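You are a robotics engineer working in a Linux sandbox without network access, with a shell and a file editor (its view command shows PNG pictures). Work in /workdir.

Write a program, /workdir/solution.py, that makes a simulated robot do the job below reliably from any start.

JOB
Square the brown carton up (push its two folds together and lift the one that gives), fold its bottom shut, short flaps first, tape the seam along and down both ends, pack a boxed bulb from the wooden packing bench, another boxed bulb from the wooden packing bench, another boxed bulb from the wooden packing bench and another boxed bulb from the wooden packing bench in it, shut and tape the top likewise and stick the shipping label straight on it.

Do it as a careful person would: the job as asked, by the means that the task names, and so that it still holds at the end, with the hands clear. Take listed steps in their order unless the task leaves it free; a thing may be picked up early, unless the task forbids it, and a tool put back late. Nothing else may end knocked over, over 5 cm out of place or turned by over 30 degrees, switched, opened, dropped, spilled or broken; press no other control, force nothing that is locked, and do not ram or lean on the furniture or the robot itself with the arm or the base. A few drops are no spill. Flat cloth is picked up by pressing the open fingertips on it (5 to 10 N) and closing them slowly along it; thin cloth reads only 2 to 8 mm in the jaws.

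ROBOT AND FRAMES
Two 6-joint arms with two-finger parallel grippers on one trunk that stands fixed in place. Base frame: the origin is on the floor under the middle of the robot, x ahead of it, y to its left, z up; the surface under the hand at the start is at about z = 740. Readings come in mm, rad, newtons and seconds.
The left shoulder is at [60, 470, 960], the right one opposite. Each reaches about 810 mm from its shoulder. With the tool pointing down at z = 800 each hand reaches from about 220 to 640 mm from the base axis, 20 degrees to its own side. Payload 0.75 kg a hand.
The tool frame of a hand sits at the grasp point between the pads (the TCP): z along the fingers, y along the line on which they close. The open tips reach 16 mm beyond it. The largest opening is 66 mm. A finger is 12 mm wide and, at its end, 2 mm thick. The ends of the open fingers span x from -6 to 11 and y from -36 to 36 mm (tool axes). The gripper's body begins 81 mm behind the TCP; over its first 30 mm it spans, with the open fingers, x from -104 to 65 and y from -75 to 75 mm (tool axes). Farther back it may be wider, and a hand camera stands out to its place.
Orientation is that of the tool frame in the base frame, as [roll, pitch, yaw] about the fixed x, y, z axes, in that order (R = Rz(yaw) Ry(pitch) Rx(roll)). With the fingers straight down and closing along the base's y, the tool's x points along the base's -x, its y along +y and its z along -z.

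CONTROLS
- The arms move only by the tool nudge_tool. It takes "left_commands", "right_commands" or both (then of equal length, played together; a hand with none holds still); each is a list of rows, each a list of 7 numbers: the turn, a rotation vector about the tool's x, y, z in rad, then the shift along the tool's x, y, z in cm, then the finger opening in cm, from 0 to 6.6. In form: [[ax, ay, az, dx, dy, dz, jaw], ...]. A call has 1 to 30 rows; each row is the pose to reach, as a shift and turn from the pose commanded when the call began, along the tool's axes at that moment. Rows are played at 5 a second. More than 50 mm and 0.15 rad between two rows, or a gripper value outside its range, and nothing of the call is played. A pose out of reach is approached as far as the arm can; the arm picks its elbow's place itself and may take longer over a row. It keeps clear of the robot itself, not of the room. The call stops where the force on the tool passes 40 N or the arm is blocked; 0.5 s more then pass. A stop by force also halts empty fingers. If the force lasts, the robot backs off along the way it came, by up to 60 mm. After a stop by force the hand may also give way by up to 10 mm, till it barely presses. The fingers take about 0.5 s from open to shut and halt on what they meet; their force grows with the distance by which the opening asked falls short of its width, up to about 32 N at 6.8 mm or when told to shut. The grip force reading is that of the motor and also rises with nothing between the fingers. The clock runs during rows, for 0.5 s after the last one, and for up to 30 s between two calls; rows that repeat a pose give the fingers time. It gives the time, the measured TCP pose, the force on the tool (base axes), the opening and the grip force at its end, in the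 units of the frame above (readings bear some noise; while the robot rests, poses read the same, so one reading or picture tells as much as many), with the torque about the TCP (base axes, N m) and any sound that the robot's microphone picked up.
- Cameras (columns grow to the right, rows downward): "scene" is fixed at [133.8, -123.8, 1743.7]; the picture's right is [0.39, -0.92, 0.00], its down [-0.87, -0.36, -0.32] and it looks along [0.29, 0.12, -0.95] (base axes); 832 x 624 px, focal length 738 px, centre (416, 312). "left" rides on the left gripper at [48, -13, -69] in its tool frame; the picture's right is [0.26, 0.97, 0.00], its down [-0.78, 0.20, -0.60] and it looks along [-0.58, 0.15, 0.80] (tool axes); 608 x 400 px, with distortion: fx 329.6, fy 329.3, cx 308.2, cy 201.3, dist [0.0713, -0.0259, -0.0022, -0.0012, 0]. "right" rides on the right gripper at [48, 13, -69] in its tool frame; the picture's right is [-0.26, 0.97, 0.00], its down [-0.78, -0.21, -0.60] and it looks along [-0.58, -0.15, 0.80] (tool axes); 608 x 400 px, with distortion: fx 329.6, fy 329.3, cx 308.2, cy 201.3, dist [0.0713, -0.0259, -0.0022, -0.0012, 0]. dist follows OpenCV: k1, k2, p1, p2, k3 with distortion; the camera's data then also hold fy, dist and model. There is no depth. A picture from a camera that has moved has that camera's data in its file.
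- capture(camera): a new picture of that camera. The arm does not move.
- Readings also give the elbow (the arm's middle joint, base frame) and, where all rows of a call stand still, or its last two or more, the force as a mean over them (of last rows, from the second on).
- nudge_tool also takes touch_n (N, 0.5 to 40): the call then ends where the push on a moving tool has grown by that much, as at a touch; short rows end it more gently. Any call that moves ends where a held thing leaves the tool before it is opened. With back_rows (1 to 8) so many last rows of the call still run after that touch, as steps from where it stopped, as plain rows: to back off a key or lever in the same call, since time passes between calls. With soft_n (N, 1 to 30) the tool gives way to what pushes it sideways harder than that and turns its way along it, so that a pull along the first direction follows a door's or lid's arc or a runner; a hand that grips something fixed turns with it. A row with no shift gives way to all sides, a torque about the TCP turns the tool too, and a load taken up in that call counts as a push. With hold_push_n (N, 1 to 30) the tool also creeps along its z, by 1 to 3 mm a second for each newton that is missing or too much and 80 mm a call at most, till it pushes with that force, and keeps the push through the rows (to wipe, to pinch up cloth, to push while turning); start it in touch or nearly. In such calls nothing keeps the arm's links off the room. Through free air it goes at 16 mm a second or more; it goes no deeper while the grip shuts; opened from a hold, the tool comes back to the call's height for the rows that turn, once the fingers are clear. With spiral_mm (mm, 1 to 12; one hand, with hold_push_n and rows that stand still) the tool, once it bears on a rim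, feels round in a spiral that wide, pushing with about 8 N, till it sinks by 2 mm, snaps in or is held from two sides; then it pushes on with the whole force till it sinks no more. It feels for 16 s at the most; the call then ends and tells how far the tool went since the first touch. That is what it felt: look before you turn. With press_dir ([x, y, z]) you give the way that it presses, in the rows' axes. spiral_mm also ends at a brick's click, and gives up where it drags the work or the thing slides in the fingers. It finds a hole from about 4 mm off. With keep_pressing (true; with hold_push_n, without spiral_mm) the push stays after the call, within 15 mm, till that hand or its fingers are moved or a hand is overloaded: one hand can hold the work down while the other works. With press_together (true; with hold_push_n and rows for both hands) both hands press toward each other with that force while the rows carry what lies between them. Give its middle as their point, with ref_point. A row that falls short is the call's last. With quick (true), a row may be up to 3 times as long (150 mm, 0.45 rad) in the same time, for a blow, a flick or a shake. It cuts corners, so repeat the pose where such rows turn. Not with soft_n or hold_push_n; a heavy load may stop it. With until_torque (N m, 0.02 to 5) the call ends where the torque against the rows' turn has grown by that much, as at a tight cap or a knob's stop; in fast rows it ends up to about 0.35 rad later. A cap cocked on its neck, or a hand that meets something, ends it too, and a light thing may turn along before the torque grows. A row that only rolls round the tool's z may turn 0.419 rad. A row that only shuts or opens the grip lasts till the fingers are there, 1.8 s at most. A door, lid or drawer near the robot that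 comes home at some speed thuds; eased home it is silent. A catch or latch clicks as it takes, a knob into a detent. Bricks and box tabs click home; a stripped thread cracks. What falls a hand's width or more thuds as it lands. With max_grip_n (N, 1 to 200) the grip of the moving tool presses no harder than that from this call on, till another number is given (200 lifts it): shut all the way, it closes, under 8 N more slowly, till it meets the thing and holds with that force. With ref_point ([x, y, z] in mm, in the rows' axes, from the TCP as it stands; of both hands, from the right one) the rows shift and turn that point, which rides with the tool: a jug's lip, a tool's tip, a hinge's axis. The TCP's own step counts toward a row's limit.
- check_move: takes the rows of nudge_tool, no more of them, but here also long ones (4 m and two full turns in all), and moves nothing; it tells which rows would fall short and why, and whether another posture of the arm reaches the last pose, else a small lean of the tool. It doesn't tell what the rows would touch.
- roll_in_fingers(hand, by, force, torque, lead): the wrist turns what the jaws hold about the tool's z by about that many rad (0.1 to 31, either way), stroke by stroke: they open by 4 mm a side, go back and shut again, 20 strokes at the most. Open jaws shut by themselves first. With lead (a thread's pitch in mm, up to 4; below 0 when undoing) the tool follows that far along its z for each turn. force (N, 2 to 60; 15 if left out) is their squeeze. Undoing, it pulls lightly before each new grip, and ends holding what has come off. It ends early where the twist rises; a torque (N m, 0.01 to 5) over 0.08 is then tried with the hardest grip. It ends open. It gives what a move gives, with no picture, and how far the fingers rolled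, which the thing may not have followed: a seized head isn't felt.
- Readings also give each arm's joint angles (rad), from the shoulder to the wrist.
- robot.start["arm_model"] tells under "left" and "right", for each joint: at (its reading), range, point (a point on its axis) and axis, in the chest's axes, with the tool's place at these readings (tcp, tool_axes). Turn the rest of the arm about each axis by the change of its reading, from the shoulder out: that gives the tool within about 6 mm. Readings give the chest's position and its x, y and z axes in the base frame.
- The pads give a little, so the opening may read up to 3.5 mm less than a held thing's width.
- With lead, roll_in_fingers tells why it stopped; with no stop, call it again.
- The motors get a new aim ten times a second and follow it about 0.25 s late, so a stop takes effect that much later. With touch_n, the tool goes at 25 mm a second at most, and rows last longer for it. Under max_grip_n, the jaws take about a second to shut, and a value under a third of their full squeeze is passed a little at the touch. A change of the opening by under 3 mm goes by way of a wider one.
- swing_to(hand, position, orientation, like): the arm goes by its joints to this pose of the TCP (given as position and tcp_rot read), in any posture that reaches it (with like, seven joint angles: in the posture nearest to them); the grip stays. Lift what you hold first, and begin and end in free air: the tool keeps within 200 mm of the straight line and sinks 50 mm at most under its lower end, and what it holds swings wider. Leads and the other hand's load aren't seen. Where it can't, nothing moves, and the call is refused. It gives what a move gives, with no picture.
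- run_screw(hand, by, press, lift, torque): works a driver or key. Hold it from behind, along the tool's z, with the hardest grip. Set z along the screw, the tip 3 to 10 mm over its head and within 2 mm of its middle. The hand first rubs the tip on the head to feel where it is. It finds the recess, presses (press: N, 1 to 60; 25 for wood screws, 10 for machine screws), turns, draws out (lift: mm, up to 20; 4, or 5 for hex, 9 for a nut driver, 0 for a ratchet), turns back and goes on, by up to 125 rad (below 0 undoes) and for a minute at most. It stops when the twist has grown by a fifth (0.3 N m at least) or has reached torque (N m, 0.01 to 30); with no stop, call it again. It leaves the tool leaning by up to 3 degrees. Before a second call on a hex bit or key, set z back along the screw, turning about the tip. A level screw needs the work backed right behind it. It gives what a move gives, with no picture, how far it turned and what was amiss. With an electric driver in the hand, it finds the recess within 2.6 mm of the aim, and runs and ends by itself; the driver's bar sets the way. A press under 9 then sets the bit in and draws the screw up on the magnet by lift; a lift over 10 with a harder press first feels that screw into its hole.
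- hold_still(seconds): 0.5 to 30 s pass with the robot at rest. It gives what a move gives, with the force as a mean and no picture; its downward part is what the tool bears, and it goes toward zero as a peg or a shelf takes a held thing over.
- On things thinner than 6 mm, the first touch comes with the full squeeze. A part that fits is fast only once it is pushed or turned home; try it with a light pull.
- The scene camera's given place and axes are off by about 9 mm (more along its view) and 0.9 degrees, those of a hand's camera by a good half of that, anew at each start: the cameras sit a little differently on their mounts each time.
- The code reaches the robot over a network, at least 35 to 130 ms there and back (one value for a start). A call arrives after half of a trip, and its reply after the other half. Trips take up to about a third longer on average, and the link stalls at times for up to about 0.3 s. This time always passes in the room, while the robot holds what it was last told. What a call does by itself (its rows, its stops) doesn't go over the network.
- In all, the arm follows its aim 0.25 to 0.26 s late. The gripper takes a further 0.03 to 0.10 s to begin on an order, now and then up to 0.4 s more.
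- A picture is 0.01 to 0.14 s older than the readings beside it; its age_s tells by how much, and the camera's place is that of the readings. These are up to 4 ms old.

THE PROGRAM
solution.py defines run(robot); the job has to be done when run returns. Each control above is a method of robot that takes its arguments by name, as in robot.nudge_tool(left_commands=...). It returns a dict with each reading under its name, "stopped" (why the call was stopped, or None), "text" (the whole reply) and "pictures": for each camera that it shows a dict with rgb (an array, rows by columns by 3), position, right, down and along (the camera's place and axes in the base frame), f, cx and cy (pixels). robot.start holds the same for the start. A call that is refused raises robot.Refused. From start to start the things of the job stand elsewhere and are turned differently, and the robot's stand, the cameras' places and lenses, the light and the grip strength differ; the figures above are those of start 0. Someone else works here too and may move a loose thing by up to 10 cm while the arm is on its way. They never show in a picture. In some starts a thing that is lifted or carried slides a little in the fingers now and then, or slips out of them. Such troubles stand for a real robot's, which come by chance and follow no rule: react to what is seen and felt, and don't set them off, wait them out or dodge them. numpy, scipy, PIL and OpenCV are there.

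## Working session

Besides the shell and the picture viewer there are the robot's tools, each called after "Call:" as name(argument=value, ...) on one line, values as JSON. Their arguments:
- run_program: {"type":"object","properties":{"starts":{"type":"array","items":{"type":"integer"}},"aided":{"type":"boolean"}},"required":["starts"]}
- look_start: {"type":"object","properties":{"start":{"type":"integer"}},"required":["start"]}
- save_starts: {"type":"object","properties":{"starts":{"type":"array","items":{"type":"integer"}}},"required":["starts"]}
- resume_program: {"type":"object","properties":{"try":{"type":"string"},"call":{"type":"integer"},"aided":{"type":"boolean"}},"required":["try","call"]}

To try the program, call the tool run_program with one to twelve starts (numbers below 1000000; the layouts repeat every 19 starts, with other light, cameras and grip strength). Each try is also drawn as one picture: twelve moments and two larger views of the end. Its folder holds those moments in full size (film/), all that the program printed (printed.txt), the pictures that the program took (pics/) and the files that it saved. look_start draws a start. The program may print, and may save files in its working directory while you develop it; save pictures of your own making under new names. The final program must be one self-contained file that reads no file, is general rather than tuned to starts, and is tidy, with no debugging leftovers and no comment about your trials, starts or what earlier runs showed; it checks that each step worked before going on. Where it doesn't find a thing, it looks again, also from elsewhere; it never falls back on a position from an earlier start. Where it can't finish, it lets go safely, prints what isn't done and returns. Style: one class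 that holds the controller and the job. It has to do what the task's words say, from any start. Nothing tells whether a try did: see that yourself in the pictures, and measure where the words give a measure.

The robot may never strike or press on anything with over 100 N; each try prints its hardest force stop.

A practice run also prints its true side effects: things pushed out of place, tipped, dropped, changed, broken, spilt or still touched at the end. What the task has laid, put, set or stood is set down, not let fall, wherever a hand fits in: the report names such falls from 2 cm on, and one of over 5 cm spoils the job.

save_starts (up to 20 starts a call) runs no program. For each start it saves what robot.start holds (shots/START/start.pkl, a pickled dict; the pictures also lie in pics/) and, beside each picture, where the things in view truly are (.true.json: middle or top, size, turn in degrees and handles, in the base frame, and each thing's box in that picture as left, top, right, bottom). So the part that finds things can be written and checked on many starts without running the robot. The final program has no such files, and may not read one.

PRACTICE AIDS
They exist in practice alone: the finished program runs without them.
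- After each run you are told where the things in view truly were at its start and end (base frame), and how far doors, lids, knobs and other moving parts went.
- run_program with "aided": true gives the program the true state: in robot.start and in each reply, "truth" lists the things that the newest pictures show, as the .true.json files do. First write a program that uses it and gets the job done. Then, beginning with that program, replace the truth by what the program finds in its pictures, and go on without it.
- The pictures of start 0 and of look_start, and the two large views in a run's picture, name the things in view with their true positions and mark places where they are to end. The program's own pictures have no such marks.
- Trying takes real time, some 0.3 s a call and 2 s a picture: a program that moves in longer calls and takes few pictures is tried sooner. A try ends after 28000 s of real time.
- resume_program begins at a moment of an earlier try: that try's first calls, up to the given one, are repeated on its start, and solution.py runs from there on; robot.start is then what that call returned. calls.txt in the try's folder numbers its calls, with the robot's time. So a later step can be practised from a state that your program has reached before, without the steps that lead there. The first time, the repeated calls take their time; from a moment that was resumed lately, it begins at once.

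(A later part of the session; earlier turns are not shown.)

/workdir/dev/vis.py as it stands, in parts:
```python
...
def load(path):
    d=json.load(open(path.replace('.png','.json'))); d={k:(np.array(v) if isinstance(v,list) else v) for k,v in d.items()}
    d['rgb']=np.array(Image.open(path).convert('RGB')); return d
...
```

Call:
run_program(starts=[1,6,9,11,14,16,17], aided=true)

```text
start 1: the program ran to its end; ended at 90 s after 46 calls; force stops 0; side effects: none; picture: runs/071_start1/film.png
truly, at the start (base frame, mm): brown carton middle [443.0, -229.0, 742.0], turned -88.0 degrees; boxed bulb middle [332.0, 89.0, 764.0], turned 18.0 degrees; brown carton inside top [394.0, -230.0, 823.0], turned -88.0 degrees; boxed bulb middle [450.0, 80.0, 764.0], turned -3.0 degrees; boxed bulb middle [504.0, -9.0, 764.0], turned 21.0 degrees; boxed bulb middle [377.0, -29.0, 764.0], turned 5.0 degrees; shipping label middle [641.0, 73.0, 815.0], turned -73.0 degrees; brown carton front bottom flap middle [347.0, -232.0, 742.0], turned to 0.0 degrees (shut 90.0, open 0.0); brown carton left bottom flap middle [349.0, -192.0, 748.0], turned to 0.0 degrees (shut 90.0, open 0.0); brown carton left wall middle [442.0, -188.0, 748.0], turned to 2.0 degrees (shut 90.0, open 0.0); brown carton back bottom flap middle [353.0, -392.0, 751.0], turned to 0.0 degrees (shut 90.0, open 0.0); brown carton back wall middle [449.0, -388.0, 751.0], turned to 178.0 degrees (shut 90.0, open 0.0); brown carton left top flap middle [534.0, -185.0, 748.0], turned to 0.0 degrees (shut 90.0, open 0.0); brown carton front top flap middle [539.0, -225.0, 742.0], turned to 0.0 degrees (shut 90.0, open 0.0); brown carton back top flap middle [545.0, -385.0, 751.0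], turned to 0.0 degrees (shut 90.0, open 0.0); carton leaflet middle [692.0, -240.0, 873.0], turned -90.0 degrees
truly, at the end (base frame, mm): brown carton middle [443.0, -229.0, 742.0], turned -88.0 degrees; boxed bulb middle [332.0, 89.0, 764.0], turned 18.0 degrees; brown carton inside top [394.0, -230.0, 823.0], turned -88.0 degrees; boxed bulb middle [450.0, 80.0, 764.0], turned -3.0 degrees; boxed bulb middle [504.0, -9.0, 764.0], turned 21.0 degrees; boxed bulb middle [377.0, -29.0, 764.0], turned 5.0 degrees; shipping label middle [641.0, 73.0, 815.0], turned -73.0 degrees; brown carton back wall middle [449.0, -388.0, 751.0], turned to 178.0 degrees (shut 90.0, open 0.0); brown carton back bottom flap middle [353.0, -392.0, 751.0], turned to 0.0 degrees (shut 90.0, open 0.0); brown carton back top flap middle [545.0, -385.0, 751.0], turned to 0.0 degrees (shut 90.0, open 0.0); brown carton front bottom flap middle [347.0, -232.0, 742.0], turned to 0.0 degrees (shut 90.0, open 0.0); brown carton left wall middle [442.0, -188.0, 748.0], turned to 2.0 degrees (shut 90.0, open 0.0); brown carton left bottom flap middle [349.0, -192.0, 748.0], turned to 0.0 degrees (shut 90.0, open 0.0); brown carton front top flap middle [539.0, -225.0, 742.0], turned to 0.0 degrees (shut 90.0, open 0.0); brown carton left top flap middle [534.0, -185.0, 748.0], turned to 0.0 degrees (shut 90.0, open 0.0); carton leaflet middle [692.0, -240.0, 873.0], turned -90.0 degrees
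truly, parts that move: brown carton front bottom flap turns from 90 (shut) to 0 (open) degrees: 0 at the start, 0 to 0 on the way, 0 at the end; brown carton left bottom flap turns from 90 (shut) to 0 (open) degrees: 0 at the start, 0 to 0 on the way, 0 at the end; brown carton left wall turns from 90 (shut) to 0 (open) degrees: 2 at the start, 2 to 2 on the way, 2 at the end; brown carton back bottom flap turns from 90 (shut) to 0 (open) degrees: 0 at the start, 0 to 0 on the way, 0 at the end; brown carton back wall turns from 90 (shut) to 0 (open) degrees: 178 at the start, 178 to 178 on the way, 178 at the end; brown carton left top flap turns from 90 (shut) to 0 (open) degrees: 0 at the start, 0 to 0 on the way, 0 at the end; brown carton front top flap turns from 90 (shut) to 0 (open) degrees: 0 at the start, 0 to 0 on the way, 0 at the end; brown carton back top flap turns from 90 (shut) to 0 (open) degrees: 0 at the start, 0 to 0 on the way, 0 at the end

start 6: the program ran to its end; ended at 88 s after 46 calls; force stops 0; side effects: none; picture: runs/071_start6/film.png
truly, at the start (base frame, mm): brown carton middle [376.0, -199.0, 742.0], turned -84.0 degrees; boxed bulb middle [496.0, 120.0, 764.0], turned -8.0 degrees; brown carton inside top [327.0, -204.0, 823.0], turned -84.0 degrees; boxed bulb middle [355.0, 16.0, 764.0], turned -24.0 degrees; boxed bulb middle [365.0, 162.0, 764.0], turned -30.0 degrees; boxed bulb middle [493.0, 8.0, 764.0], turned 116.0 degrees; shipping label middle [635.0, 73.0, 815.0], turned -95.0 degrees; brown carton left wall middle [372.0, -159.0, 748.0], turned to 2.0 degrees (shut 90.0, open 0.0); brown carton left bottom flap middle [280.0, -169.0, 748.0], turned to 0.0 degrees (shut 90.0, open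 0.0); brown carton front bottom flap middle [280.0, -209.0, 742.0], turned to 0.0 degrees (shut 90.0, open 0.0); brown carton left top flap middle [463.0, -149.0, 748.0], turned to 0.0 degrees (shut 90.0, open 0.0); brown carton front top flap middle [472.0, -189.0, 742.0], turned to 0.0 degrees (shut 90.0, open 0.0); brown carton back wall middle [393.0, -358.0, 751.0], turned to 178.0 degrees (shut 90.0, open 0.0); brown carton back bottom flap middle [297.0, -368.0, 751.0], turned to 0.0 degrees (shut 90.0, open 0.0); brown carton back top flap middle [489.0, -348.0, 751.0], turned to 0.0 degrees (shut 90.0, open 0.0); brown carton right wall middle [397.0, -398.0, 745.0], turned to 2.0 degrees (shut 90.0, open 0.0)
truly, at the end (base frame, mm): brown carton middle [376.0, -199.0, 742.0], turned -84.0 degrees; boxed bulb middle [496.0, 120.0, 764.0], turned -8.0 degrees; brown carton inside top [327.0, -204.0, 823.0], turned -84.0 degrees; boxed bulb middle [355.0, 16.0, 764.0], turned -24.0 degrees; boxed bulb middle [365.0, 162.0, 764.0], turned -30.0 degrees; boxed bulb middle [493.0, 8.0, 764.0], turned 116.0 degrees; shipping label middle [635.0, 73.0, 815.0], turned -95.0 degrees; brown carton back wall middle [393.0, -358.0, 751.0], turned to 178.0 degrees (shut 90.0, open 0.0); brown carton right wall middle [397.0, -398.0, 745.0], turned to 2.0 degrees (shut 90.0, open 0.0); brown carton back top flap middle [489.0, -348.0, 751.0], turned to 0.0 degrees (shut 90.0, open 0.0); brown carton right top flap middle [489.0, -388.0, 745.0], turned to -0.0 degrees (shut 90.0, open 0.0); brown carton back bottom flap middle [297.0, -368.0, 751.0], turned to 0.0 degrees (shut 90.0, open 0.0); brown carton right bottom flap middle [305.0, -408.0, 745.0], turned to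 -0.0 degrees (shut 90.0, open 0.0); brown carton front top flap middle [472.0, -189.0, 742.0], turned to 0.0 degrees (shut 90.0, open 0.0); brown carton front bottom flap middle [280.0, -209.0, 742.0], turned to 0.0 degrees (shut 90.0, open 0.0); brown carton left wall middle [372.0, -159.0, 748.0], turned to 2.0 degrees (shut 90.0, open 0.0)
truly, parts that move: brown carton left wall turns from 90 (shut) to 0 (open) degrees: 2 at the start, 2 to 2 on the way, 2 at the end; brown carton left bottom flap turns from 90 (shut) to 0 (open) degrees: 0 at the start, 0 to 0 on the way, 0 at the end; brown carton front bottom flap turns from 90 (shut) to 0 (open) degrees: 0 at the start, 0 to 0 on the way, 0 at the end; brown carton left top flap turns from 90 (shut) to 0 (open) degrees: 0 at the start, 0 to 0 on the way, 0 at the end; brown carton front top flap turns from 90 (shut) to 0 (open) degrees: 0 at the start, 0 to 0 on the way, 0 at the end; brown carton back wall turns from 90 (shut) to 0 (open) degrees: 178 at the start, 178 to 178 on the way, 178 at the end; brown carton back bottom flap turns from 90 (shut) to 0 (open) degrees: 0 at the start, 0 to 0 on the way, 0 at the end; brown carton back top flap turns from 90 (shut) to 0 (open) degrees: 0 at the start, 0 to 0 on the way, 0 at the end

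start 9: the program ran to its end; ended at 87 s after 46 calls; force stops 0; side effects: none; picture: runs/071_start9/film.png
truly, at the start (base frame, mm): brown carton middle [405.0, -106.0, 742.0], turned -78.0 degrees; boxed bulb middle [484.0, 74.0, 764.0], turned 2.0 degrees; brown carton inside top [357.0, -116.0, 823.0], turned -78.0 degrees; boxed bulb middle [463.0, 151.0, 764.0], turned 1.0 degrees; boxed bulb middle [347.0, 85.0, 764.0], turned 9.0 degrees; boxed bulb middle [347.0, 188.0, 764.0], turned 23.0 degrees; shipping label middle [589.0, 141.0, 815.0], turned -89.0 degrees; brown carton left bottom flap middle [307.0, -86.0, 748.0], turned to 0.0 degrees (shut 90.0, open 0.0); brown carton front bottom flap middle [311.0, -126.0, 742.0], turned to 0.0 degrees (shut 90.0, open 0.0); brown carton left wall middle [397.0, -66.0, 748.0], turned to 2.0 degrees (shut 90.0, open 0.0); brown carton left top flap middle [487.0, -47.0, 748.0], turned to 0.0 degrees (shut 90.0, open 0.0); brown carton front top flap middle [500.0, -86.0, 742.0], turned to 0.0 degrees (shut 90.0, open 0.0); brown carton back bottom flap middle [345.0, -282.0, 751.0], turned to 0.0 degrees (shut 90.0, open 0.0); brown carton back wall middle [439.0, -262.0, 751.0], turned to 178.0 degrees (shut 90.0, open 0.0); brown carton back top flap middle [533.0, -242.0, 751.0], turned to 0.0 degrees (shut 90.0, open 0.0); label feeder middle [615.0, 141.0, 777.0], turned -89.0 degrees
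truly, at the end (base frame, mm): brown carton middle [405.0, -106.0, 742.0], turned -78.0 degrees; boxed bulb middle [484.0, 74.0, 764.0], turned 2.0 degrees; brown carton inside top [357.0, -116.0, 823.0], turned -78.0 degrees; boxed bulb middle [463.0, 151.0, 764.0], turned 1.0 degrees; boxed bulb middle [347.0, 85.0, 764.0], turned 9.0 degrees; boxed bulb middle [347.0, 188.0, 764.0], turned 23.0 degrees; shipping label middle [589.0, 141.0, 815.0], turned -89.0 degrees; brown carton back bottom flap middle [345.0, -282.0, 751.0], turned to 0.0 degrees (shut 90.0, open 0.0); brown carton back wall middle [439.0, -262.0, 751.0], turned to 178.0 degrees (shut 90.0, open 0.0); brown carton back top flap middle [533.0, -242.0, 751.0], turned to 0.0 degrees (shut 90.0, open 0.0); red tape gun middle [591.0, -571.0, 769.0], turned 8.0 degrees; brown carton front bottom flap middle [311.0, -126.0, 742.0], turned to 0.0 degrees (shut 90.0, open 0.0); carton leaflet middle [692.0, -190.0, 873.0], turned -90.0 degrees; brown carton left bottom flap middle [307.0, -86.0, 748.0], turned to 0.0 degrees (shut 90.0, open 0.0); brown carton front top flap middle [500.0, -86.0, 742.0], turned to 0.0 degrees (shut 90.0, open 0.0); brown carton left wall middle [397.0, -66.0, 748.0], turned to 2.0 degrees (shut 90.0, open 0.0)
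truly, parts that move: brown carton left bottom flap turns from 90 (shut) to 0 (open) degrees: 0 at the start, 0 to 0 on the way, 0 at the end; brown carton front bottom flap turns from 90 (shut) to 0 (open) degrees: 0 at the start, 0 to 0 on the way, 0 at the end; brown carton left wall turns from 90 (shut) to 0 (open) degrees: 2 at the start, 2 to 2 on the way, 2 at the end; brown carton left top flap turns from 90 (shut) to 0 (open) degrees: 0 at the start, 0 to 0 on the way, 0 at the end; brown carton front top flap turns from 90 (shut) to 0 (open) degrees: 0 at the start, 0 to 0 on the way, 0 at the end; brown carton back bottom flap turns from 90 (shut) to 0 (open) degrees: 0 at the start, 0 to 0 on the way, 0 at the end; brown carton back wall turns from 90 (shut) to 0 (open) degrees: 178 at the start, 178 to 178 on the way, 178 at the end; brown carton back top flap turns from 90 (shut) to 0 (open) degrees: 0 at the start, 0 to 0 on the way, 0 at the end

start 11: the program ran to its end; ended at 87 s after 46 calls; force stops 0; side effects: none; picture: runs/071_start11/film.png
truly, at the start (base frame, mm): brown carton middle [364.0, -122.0, 742.0], turned -74.0 degrees; boxed bulb middle [540.0, 179.0, 764.0], turned -13.0 degrees; brown carton inside top [316.0, -136.0, 823.0], turned -74.0 degrees; boxed bulb middle [335.0, 136.0, 764.0], turned 0.0 degrees; boxed bulb middle [330.0, 241.0, 764.0], turned 13.0 degrees; boxed bulb middle [494.0, 77.0, 764.0], turned 58.0 degrees; shipping label middle [645.0, 216.0, 815.0], turned -98.0 degrees; brown carton left bottom flap middle [264.0, -110.0, 748.0], turned to 0.0 degrees (shut 90.0, open 0.0); brown carton left wall middle [353.0, -84.0, 748.0], turned to 2.0 degrees (shut 90.0, open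 0.0); brown carton front bottom flap middle [272.0, -150.0, 742.0], turned to 0.0 degrees (shut 90.0, open 0.0); label feeder middle [671.0, 212.0, 777.0], turned -98.0 degrees; brown carton left top flap middle [441.0, -58.0, 748.0], turned to 0.0 degrees (shut 90.0, open 0.0); brown carton front top flap middle [456.0, -95.0, 742.0], turned to 0.0 degrees (shut 90.0, open 0.0); brown carton back bottom flap middle [317.0, -303.0, 751.0], turned to 0.0 degrees (shut 90.0, open 0.0); brown carton back wall middle [409.0, -276.0, 751.0], turned to 178.0 degrees (shut 90.0, open 0.0); brown carton back top flap middle [502.0, -248.0, 751.0], turned to 0.0 degrees (shut 90.0, open 0.0)
truly, at the end (base frame, mm): brown carton middle [364.0, -122.0, 742.0], turned -74.0 degrees; boxed bulb middle [540.0, 179.0, 764.0], turned -13.0 degrees; brown carton inside top [316.0, -136.0, 823.0], turned -74.0 degrees; boxed bulb middle [335.0, 136.0, 764.0], turned 0.0 degrees; boxed bulb middle [330.0, 241.0, 764.0], turned 13.0 degrees; boxed bulb middle [494.0, 77.0, 764.0], turned 58.0 degrees; shipping label middle [645.0, 216.0, 815.0], turned -98.0 degrees; brown carton back wall middle [409.0, -276.0, 751.0], turned to 178.0 degrees (shut 90.0, open 0.0); brown carton back bottom flap middle [317.0, -303.0, 751.0], turned to 0.0 degrees (shut 90.0, open 0.0); brown carton back top flap middle [502.0, -248.0, 751.0], turned to 0.0 degrees (shut 90.0, open 0.0); red tape gun middle [500.0, -535.0, 769.0], turned 22.0 degrees; brown carton front bottom flap middle [272.0, -150.0, 742.0], turned to 0.0 degrees (shut 90.0, open 0.0); brown carton front top flap middle [456.0, -95.0, 742.0], turned to 0.0 degrees (shut 90.0, open 0.0); brown carton left wall middle [353.0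, -84.0, 748.0], turned to 2.0 degrees (shut 90.0, open 0.0); brown carton left bottom flap middle [264.0, -110.0, 748.0], turned to 0.0 degrees (shut 90.0, open 0.0); carton leaflet middle [694.0, -164.0, 873.0], turned -89.0 degrees
truly, parts that move: brown carton left bottom flap turns from 90 (shut) to 0 (open) degrees: 0 at the start, 0 to 0 on the way, 0 at the end; brown carton left wall turns from 90 (shut) to 0 (open) degrees: 2 at the start, 2 to 2 on the way, 2 at the end; brown carton front bottom flap turns from 90 (shut) to 0 (open) degrees: 0 at the start, 0 to 0 on the way, 0 at the end; brown carton left top flap turns from 90 (shut) to 0 (open) degrees: 0 at the start, 0 to 0 on the way, 0 at the end; brown carton front top flap turns from 90 (shut) to 0 (open) degrees: 0 at the start, 0 to 0 on the way, 0 at the end; brown carton back bottom flap turns from 90 (shut) to 0 (open) degrees: 0 at the start, 0 to 0 on the way, 0 at the end; brown carton back wall turns from 90 (shut) to 0 (open) degrees: 178 at the start, 178 to 178 on the way, 178 at the end; brown carton back top flap turns from 90 (shut) to 0 (open) degrees: 0 at the start, 0 to 0 on the way, 0 at the end

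start 14: the program ran to its end; ended at 86 s after 46 calls; force stops 0; side effects: none; picture: runs/071_start14/film.png
truly, at the start (base frame, mm): brown carton middle [440.0, -90.0, 742.0], turned -90.0 degrees; boxed bulb middle [353.0, 120.0, 764.0], turned 3.0 degrees; brown carton inside top [390.0, -90.0, 823.0], turned -90.0 degrees; boxed bulb middle [536.0, 111.0, 764.0], turned -102.0 degrees; boxed bulb middle [485.0, 214.0, 764.0], turned 5.0 degrees; boxed bulb middle [359.0, 215.0, 764.0], turned -4.0 degrees; shipping label middle [625.0, 165.0, 815.0], turned -90.0 degrees; brown carton left bottom flap middle [348.0, -50.0, 748.0], turned to 0.0 degrees (shut 90.0, open 0.0); brown carton front bottom flap middle [344.0, -90.0, 742.0], turned to 0.0 degrees (shut 90.0, open 0.0); brown carton back bottom flap middle [344.0, -250.0, 751.0], turned to 0.0 degrees (shut 90.0, open 0.0); brown carton left wall middle [440.0, -50.0, 748.0], turned to 2.0 degrees (shut 90.0, open 0.0); brown carton back wall middle [440.0, -250.0, 751.0], turned to 178.0 degrees (shut 90.0, open 0.0); label feeder middle [651.0, 165.0, 777.0], turned -90.0 degrees; brown carton left top flap middle [532.0, -50.0, 748.0], turned to 0.0 degrees (shut 90.0, open 0.0); brown carton front top flap middle [536.0, -90.0, 742.0], turned to 0.0 degrees (shut 90.0, open 0.0); brown carton back top flap middle [536.0, -250.0, 751.0], turned to 0.0 degrees (shut 90.0, open 0.0)
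truly, at the end (base frame, mm): brown carton middle [440.0, -90.0, 742.0], turned -90.0 degrees; boxed bulb middle [353.0, 120.0, 764.0], turned 3.0 degrees; brown carton inside top [390.0, -90.0, 823.0], turned -90.0 degrees; boxed bulb middle [536.0, 111.0, 764.0], turned -102.0 degrees; boxed bulb middle [485.0, 214.0, 764.0], turned 5.0 degrees; boxed bulb middle [359.0, 215.0, 764.0], turned -4.0 degrees; shipping label middle [625.0, 165.0, 815.0], turned -90.0 degrees; red tape gun middle [474.0, -498.0, 769.0], turned 5.0 degrees; brown carton back wall middle [440.0, -250.0, 751.0], turned to 178.0 degrees (shut 90.0, open 0.0); brown carton back bottom flap middle [344.0, -250.0, 751.0], turned to 0.0 degrees (shut 90.0, open 0.0); brown carton back top flap middle [536.0, -250.0, 751.0], turned to 0.0 degrees (shut 90.0, open 0.0); brown carton front bottom flap middle [344.0, -90.0, 742.0], turned to 0.0 degrees (shut 90.0, open 0.0); brown carton front top flap middle [536.0, -90.0, 742.0], turned to 0.0 degrees (shut 90.0, open 0.0); carton leaflet middle [692.0, -140.0, 873.0], turned -90.0 degrees; brown carton left wall middle [440.0, -50.0, 748.0], turned to 2.0 degrees (shut 90.0, open 0.0); brown carton left bottom flap middle [348.0, -50.0, 748.0], turned to 0.0 degrees (shut 90.0, open 0.0)
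truly, parts that move: brown carton left bottom flap turns from 90 (shut) to 0 (open) degrees: 0 at the start, 0 to 0 on the way, 0 at the end; brown carton front bottom flap turns from 90 (shut) to 0 (open) degrees: 0 at the start, 0 to 0 on the way, 0 at the end; brown carton back bottom flap turns from 90 (shut) to 0 (open) degrees: 0 at the start, 0 to 0 on the way, 0 at the end; brown carton left wall turns from 90 (shut) to 0 (open) degrees: 2 at the start, 2 to 2 on the way, 2 at the end; brown carton back wall turns from 90 (shut) to 0 (open) degrees: 178 at the start, 178 to 178 on the way, 178 at the end; brown carton left top flap turns from 90 (shut) to 0 (open) degrees: 0 at the start, 0 to 0 on the way, 0 at the end; brown carton front top flap turns from 90 (shut) to 0 (open) degrees: 0 at the start, 0 to 0 on the way, 0 at the end; brown carton back top flap turns from 90 (shut) to 0 (open) degrees: 0 at the start, 0 to 0 on the way, 0 at the end

start 16: the program ran to its end; ended at 90 s after 46 calls; force stops 0; side effects: none; picture: runs/071_start16/film.png
truly, at the start (base frame, mm): brown carton middle [416.0, -228.0, 742.0], turned -80.0 degrees; boxed bulb middle [362.0, 162.0, 764.0], turned 22.0 degrees; brown carton inside top [367.0, -237.0, 823.0], turned -80.0 degrees; boxed bulb middle [339.0, 10.0, 764.0], turned -18.0 degrees; boxed bulb middle [497.0, 162.0, 764.0], turned 4.0 degrees; boxed bulb middle [468.0, 17.0, 764.0], turned 167.0 degrees; shipping label middle [631.0, 99.0, 815.0], turned -67.0 degrees; brown carton left bottom flap middle [317.0, -205.0, 748.0], turned to 0.0 degrees (shut 90.0, open 0.0); brown carton front bottom flap middle [321.0, -245.0, 742.0], turned to 0.0 degrees (shut 90.0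, open 0.0); brown carton left wall middle [409.0, -189.0, 748.0], turned to 2.0 degrees (shut 90.0, open 0.0); brown carton left top flap middle [500.0, -173.0, 748.0], turned to 0.0 degrees (shut 90.0, open 0.0); label feeder middle [655.0, 109.0, 777.0], turned -67.0 degrees; brown carton front top flap middle [510.0, -212.0, 742.0], turned to 0.0 degrees (shut 90.0, open 0.0); brown carton back bottom flap middle [349.0, -403.0, 751.0], turned to 0.0 degrees (shut 90.0, open 0.0)
truly, at the end (base frame, mm): brown carton middle [416.0, -228.0, 742.0], turned -80.0 degrees; boxed bulb middle [362.0, 162.0, 764.0], turned 22.0 degrees; brown carton inside top [367.0, -237.0, 823.0], turned -80.0 degrees; boxed bulb middle [339.0, 10.0, 764.0], turned -18.0 degrees; boxed bulb middle [497.0, 162.0, 764.0], turned 4.0 degrees; boxed bulb middle [468.0, 17.0, 764.0], turned 167.0 degrees; shipping label middle [631.0, 99.0, 815.0], turned -67.0 degrees; brown carton back wall middle [443.0, -386.0, 751.0], turned to 178.0 degrees (shut 90.0, open 0.0); brown carton back bottom flap middle [349.0, -403.0, 751.0], turned to 0.0 degrees (shut 90.0, open 0.0); brown carton right wall middle [450.0, -426.0, 745.0], turned to 2.0 degrees (shut 90.0, open 0.0); brown carton right bottom flap middle [359.0, -441.0, 745.0], turned to -0.0 degrees (shut 90.0, open 0.0); brown carton back top flap middle [538.0, -369.0, 751.0], turned to 0.0 degrees (shut 90.0, open 0.0); brown carton right top flap middle [541.0, -409.0, 745.0], turned to -0.0 degrees (shut 90.0, open 0.0); brown carton front bottom flap middle [321.0, -245.0, 742.0], turned to 0.0 degrees (shut 90.0, open 0.0); brown carton left wall middle [409.0, -189.0, 748.0], turned to 2.0 degrees (shut 90.0, open 0.0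); brown carton left bottom flap middle [317.0, -205.0, 748.0], turned to 0.0 degrees (shut 90.0, open 0.0)
truly, parts that move: brown carton left bottom flap turns from 90 (shut) to 0 (open) degrees: 0 at the start, 0 to 0 on the way, 0 at the end; brown carton front bottom flap turns from 90 (shut) to 0 (open) degrees: 0 at the start, 0 to 0 on the way, 0 at the end; brown carton left wall turns from 90 (shut) to 0 (open) degrees: 2 at the start, 2 to 2 on the way, 2 at the end; brown carton left top flap turns from 90 (shut) to 0 (open) degrees: 0 at the start, 0 to 0 on the way, 0 at the end; brown carton front top flap turns from 90 (shut) to 0 (open) degrees: 0 at the start, 0 to 0 on the way, 0 at the end; brown carton back bottom flap turns from 90 (shut) to 0 (open) degrees: 0 at the start, 0 to 0 on the way, 0 at the end; brown carton right bottom flap turns from 90 (shut) to 0 (open) degrees: -0 at the start, -0 to -0 on the way, -0 at the end; brown carton back wall turns from 90 (shut) to 0 (open) degrees: 178 at the start, 178 to 178 on the way, 178 at the end

start 17: the program ran to its end; ended at 86 s after 46 calls; force stops 0; side effects: none; picture: runs/071_start17/film.png
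truly, at the start (base frame, mm): brown carton middle [402.0, -194.0, 742.0], turned -99.0 degrees; boxed bulb middle [477.0, 20.0, 764.0], turned -82.0 degrees; brown carton inside top [353.0, -186.0, 823.0], turned -99.0 degrees; boxed bulb middle [469.0, 205.0, 764.0], turned -20.0 degrees; boxed bulb middle [339.0, 158.0, 764.0], turned -6.0 degrees; boxed bulb middle [337.0, 81.0, 764.0], turned -7.0 degrees; shipping label middle [607.0, 145.0, 815.0], turned -65.0 degrees; brown carton left bottom flap middle [317.0, -140.0, 748.0], turned to 0.0 degrees (shut 90.0, open 0.0); brown carton front bottom flap middle [307.0, -179.0, 742.0], turned to 0.0 degrees (shut 90.0, open 0.0); brown carton left wall middle [409.0, -155.0, 748.0], turned to 2.0 degrees (shut 90.0, open 0.0); brown carton back bottom flap middle [282.0, -337.0, 751.0], turned to 0.0 degrees (shut 90.0, open 0.0); brown carton back wall middle [377.0, -352.0, 751.0], turned to 178.0 degrees (shut 90.0, open 0.0); brown carton left top flap middle [500.0, -169.0, 748.0], turned to 0.0 degrees (shut 90.0, open 0.0); brown carton front top flap middle [498.0, -209.0, 742.0], turned to 0.0 degrees (shut 90.0, open 0.0); brown carton back top flap middle [473.0, -367.0, 751.0], turned to 0.0 degrees (shut 90.0, open 0.0)
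truly, at the end (base frame, mm): brown carton middle [402.0, -194.0, 742.0], turned -99.0 degrees; boxed bulb middle [477.0, 20.0, 764.0], turned -82.0 degrees; brown carton inside top [353.0, -186.0, 823.0], turned -99.0 degrees; boxed bulb middle [469.0, 205.0, 764.0], turned -20.0 degrees; boxed bulb middle [339.0, 158.0, 764.0], turned -6.0 degrees; boxed bulb middle [337.0, 81.0, 764.0], turned -7.0 degrees; shipping label middle [607.0, 145.0, 815.0], turned -65.0 degrees; brown carton back wall middle [377.0, -352.0, 751.0], turned to 178.0 degrees (shut 90.0, open 0.0); brown carton back top flap middle [473.0, -367.0, 751.0], turned to 0.0 degrees (shut 90.0, open 0.0); brown carton back bottom flap middle [282.0, -337.0, 751.0], turned to 0.0 degrees (shut 90.0, open 0.0); brown carton front top flap middle [498.0, -209.0, 742.0], turned to 0.0 degrees (shut 90.0, open 0.0); brown carton left wall middle [409.0, -155.0, 748.0], turned to 2.0 degrees (shut 90.0, open 0.0); brown carton left top flap middle [500.0, -169.0, 748.0], turned to 0.0 degrees (shut 90.0, open 0.0); brown carton front bottom flap middle [307.0, -179.0, 742.0], turned to 0.0 degrees (shut 90.0, open 0.0); red tape gun middle [565.0, -561.0, 769.0], turned 22.0 degrees; brown carton left bottom flap middle [317.0, -140.0, 748.0], turned to 0.0 degrees (shut 90.0, open 0.0)
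truly, parts that move: brown carton left bottom flap turns from 90 (shut) to 0 (open) degrees: 0 at the start, 0 to 0 on the way, 0 at the end; brown carton front bottom flap turns from 90 (shut) to 0 (open) degrees: 0 at the start, 0 to 0 on the way, 0 at the end; brown carton left wall turns from 90 (shut) to 0 (open) degrees: 2 at the start, 2 to 2 on the way, 2 at the end; brown carton back bottom flap turns from 90 (shut) to 0 (open) degrees: 0 at the start, 0 to 0 on the way, 0 at the end; brown carton back wall turns from 90 (shut) to 0 (open) degrees: 178 at the start, 178 to 178 on the way, 178 at the end; brown carton left top flap turns from 90 (shut) to 0 (open) degrees: 0 at the start, 0 to 0 on the way, 0 at the end; brown carton front top flap turns from 90 (shut) to 0 (open) degrees: 0 at the start, 0 to 0 on the way, 0 at the end; brown carton back top flap turns from 90 (shut) to 0 (open) degrees: 0 at the start, 0 to 0 on the way, 0 at the end
```

```bash
cd /workdir; python3 - <<'E'
import pickle,cv2,numpy as np
rec=pickle.load(open('runs/071_start9/rec.pkl','rb'))
ims=[r[1]['pictures'][r[0]]['rgb'][...,::-1] for r in rec[1:] if r[0]!='scene']
sm=[cv2.resize(i,None,fx=.5,fy=.5,interpolation=cv2.INTER_AREA) for i in ims[:16]]
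top=np.vstack([np.hstack(sm[i:i+4]) for i in range(0,16,4)])
cv2.imwrite('/tmp/m.png',np.vstack([top,np.hstack(ims[16:18])]))
E
```

```text
(no output)
```

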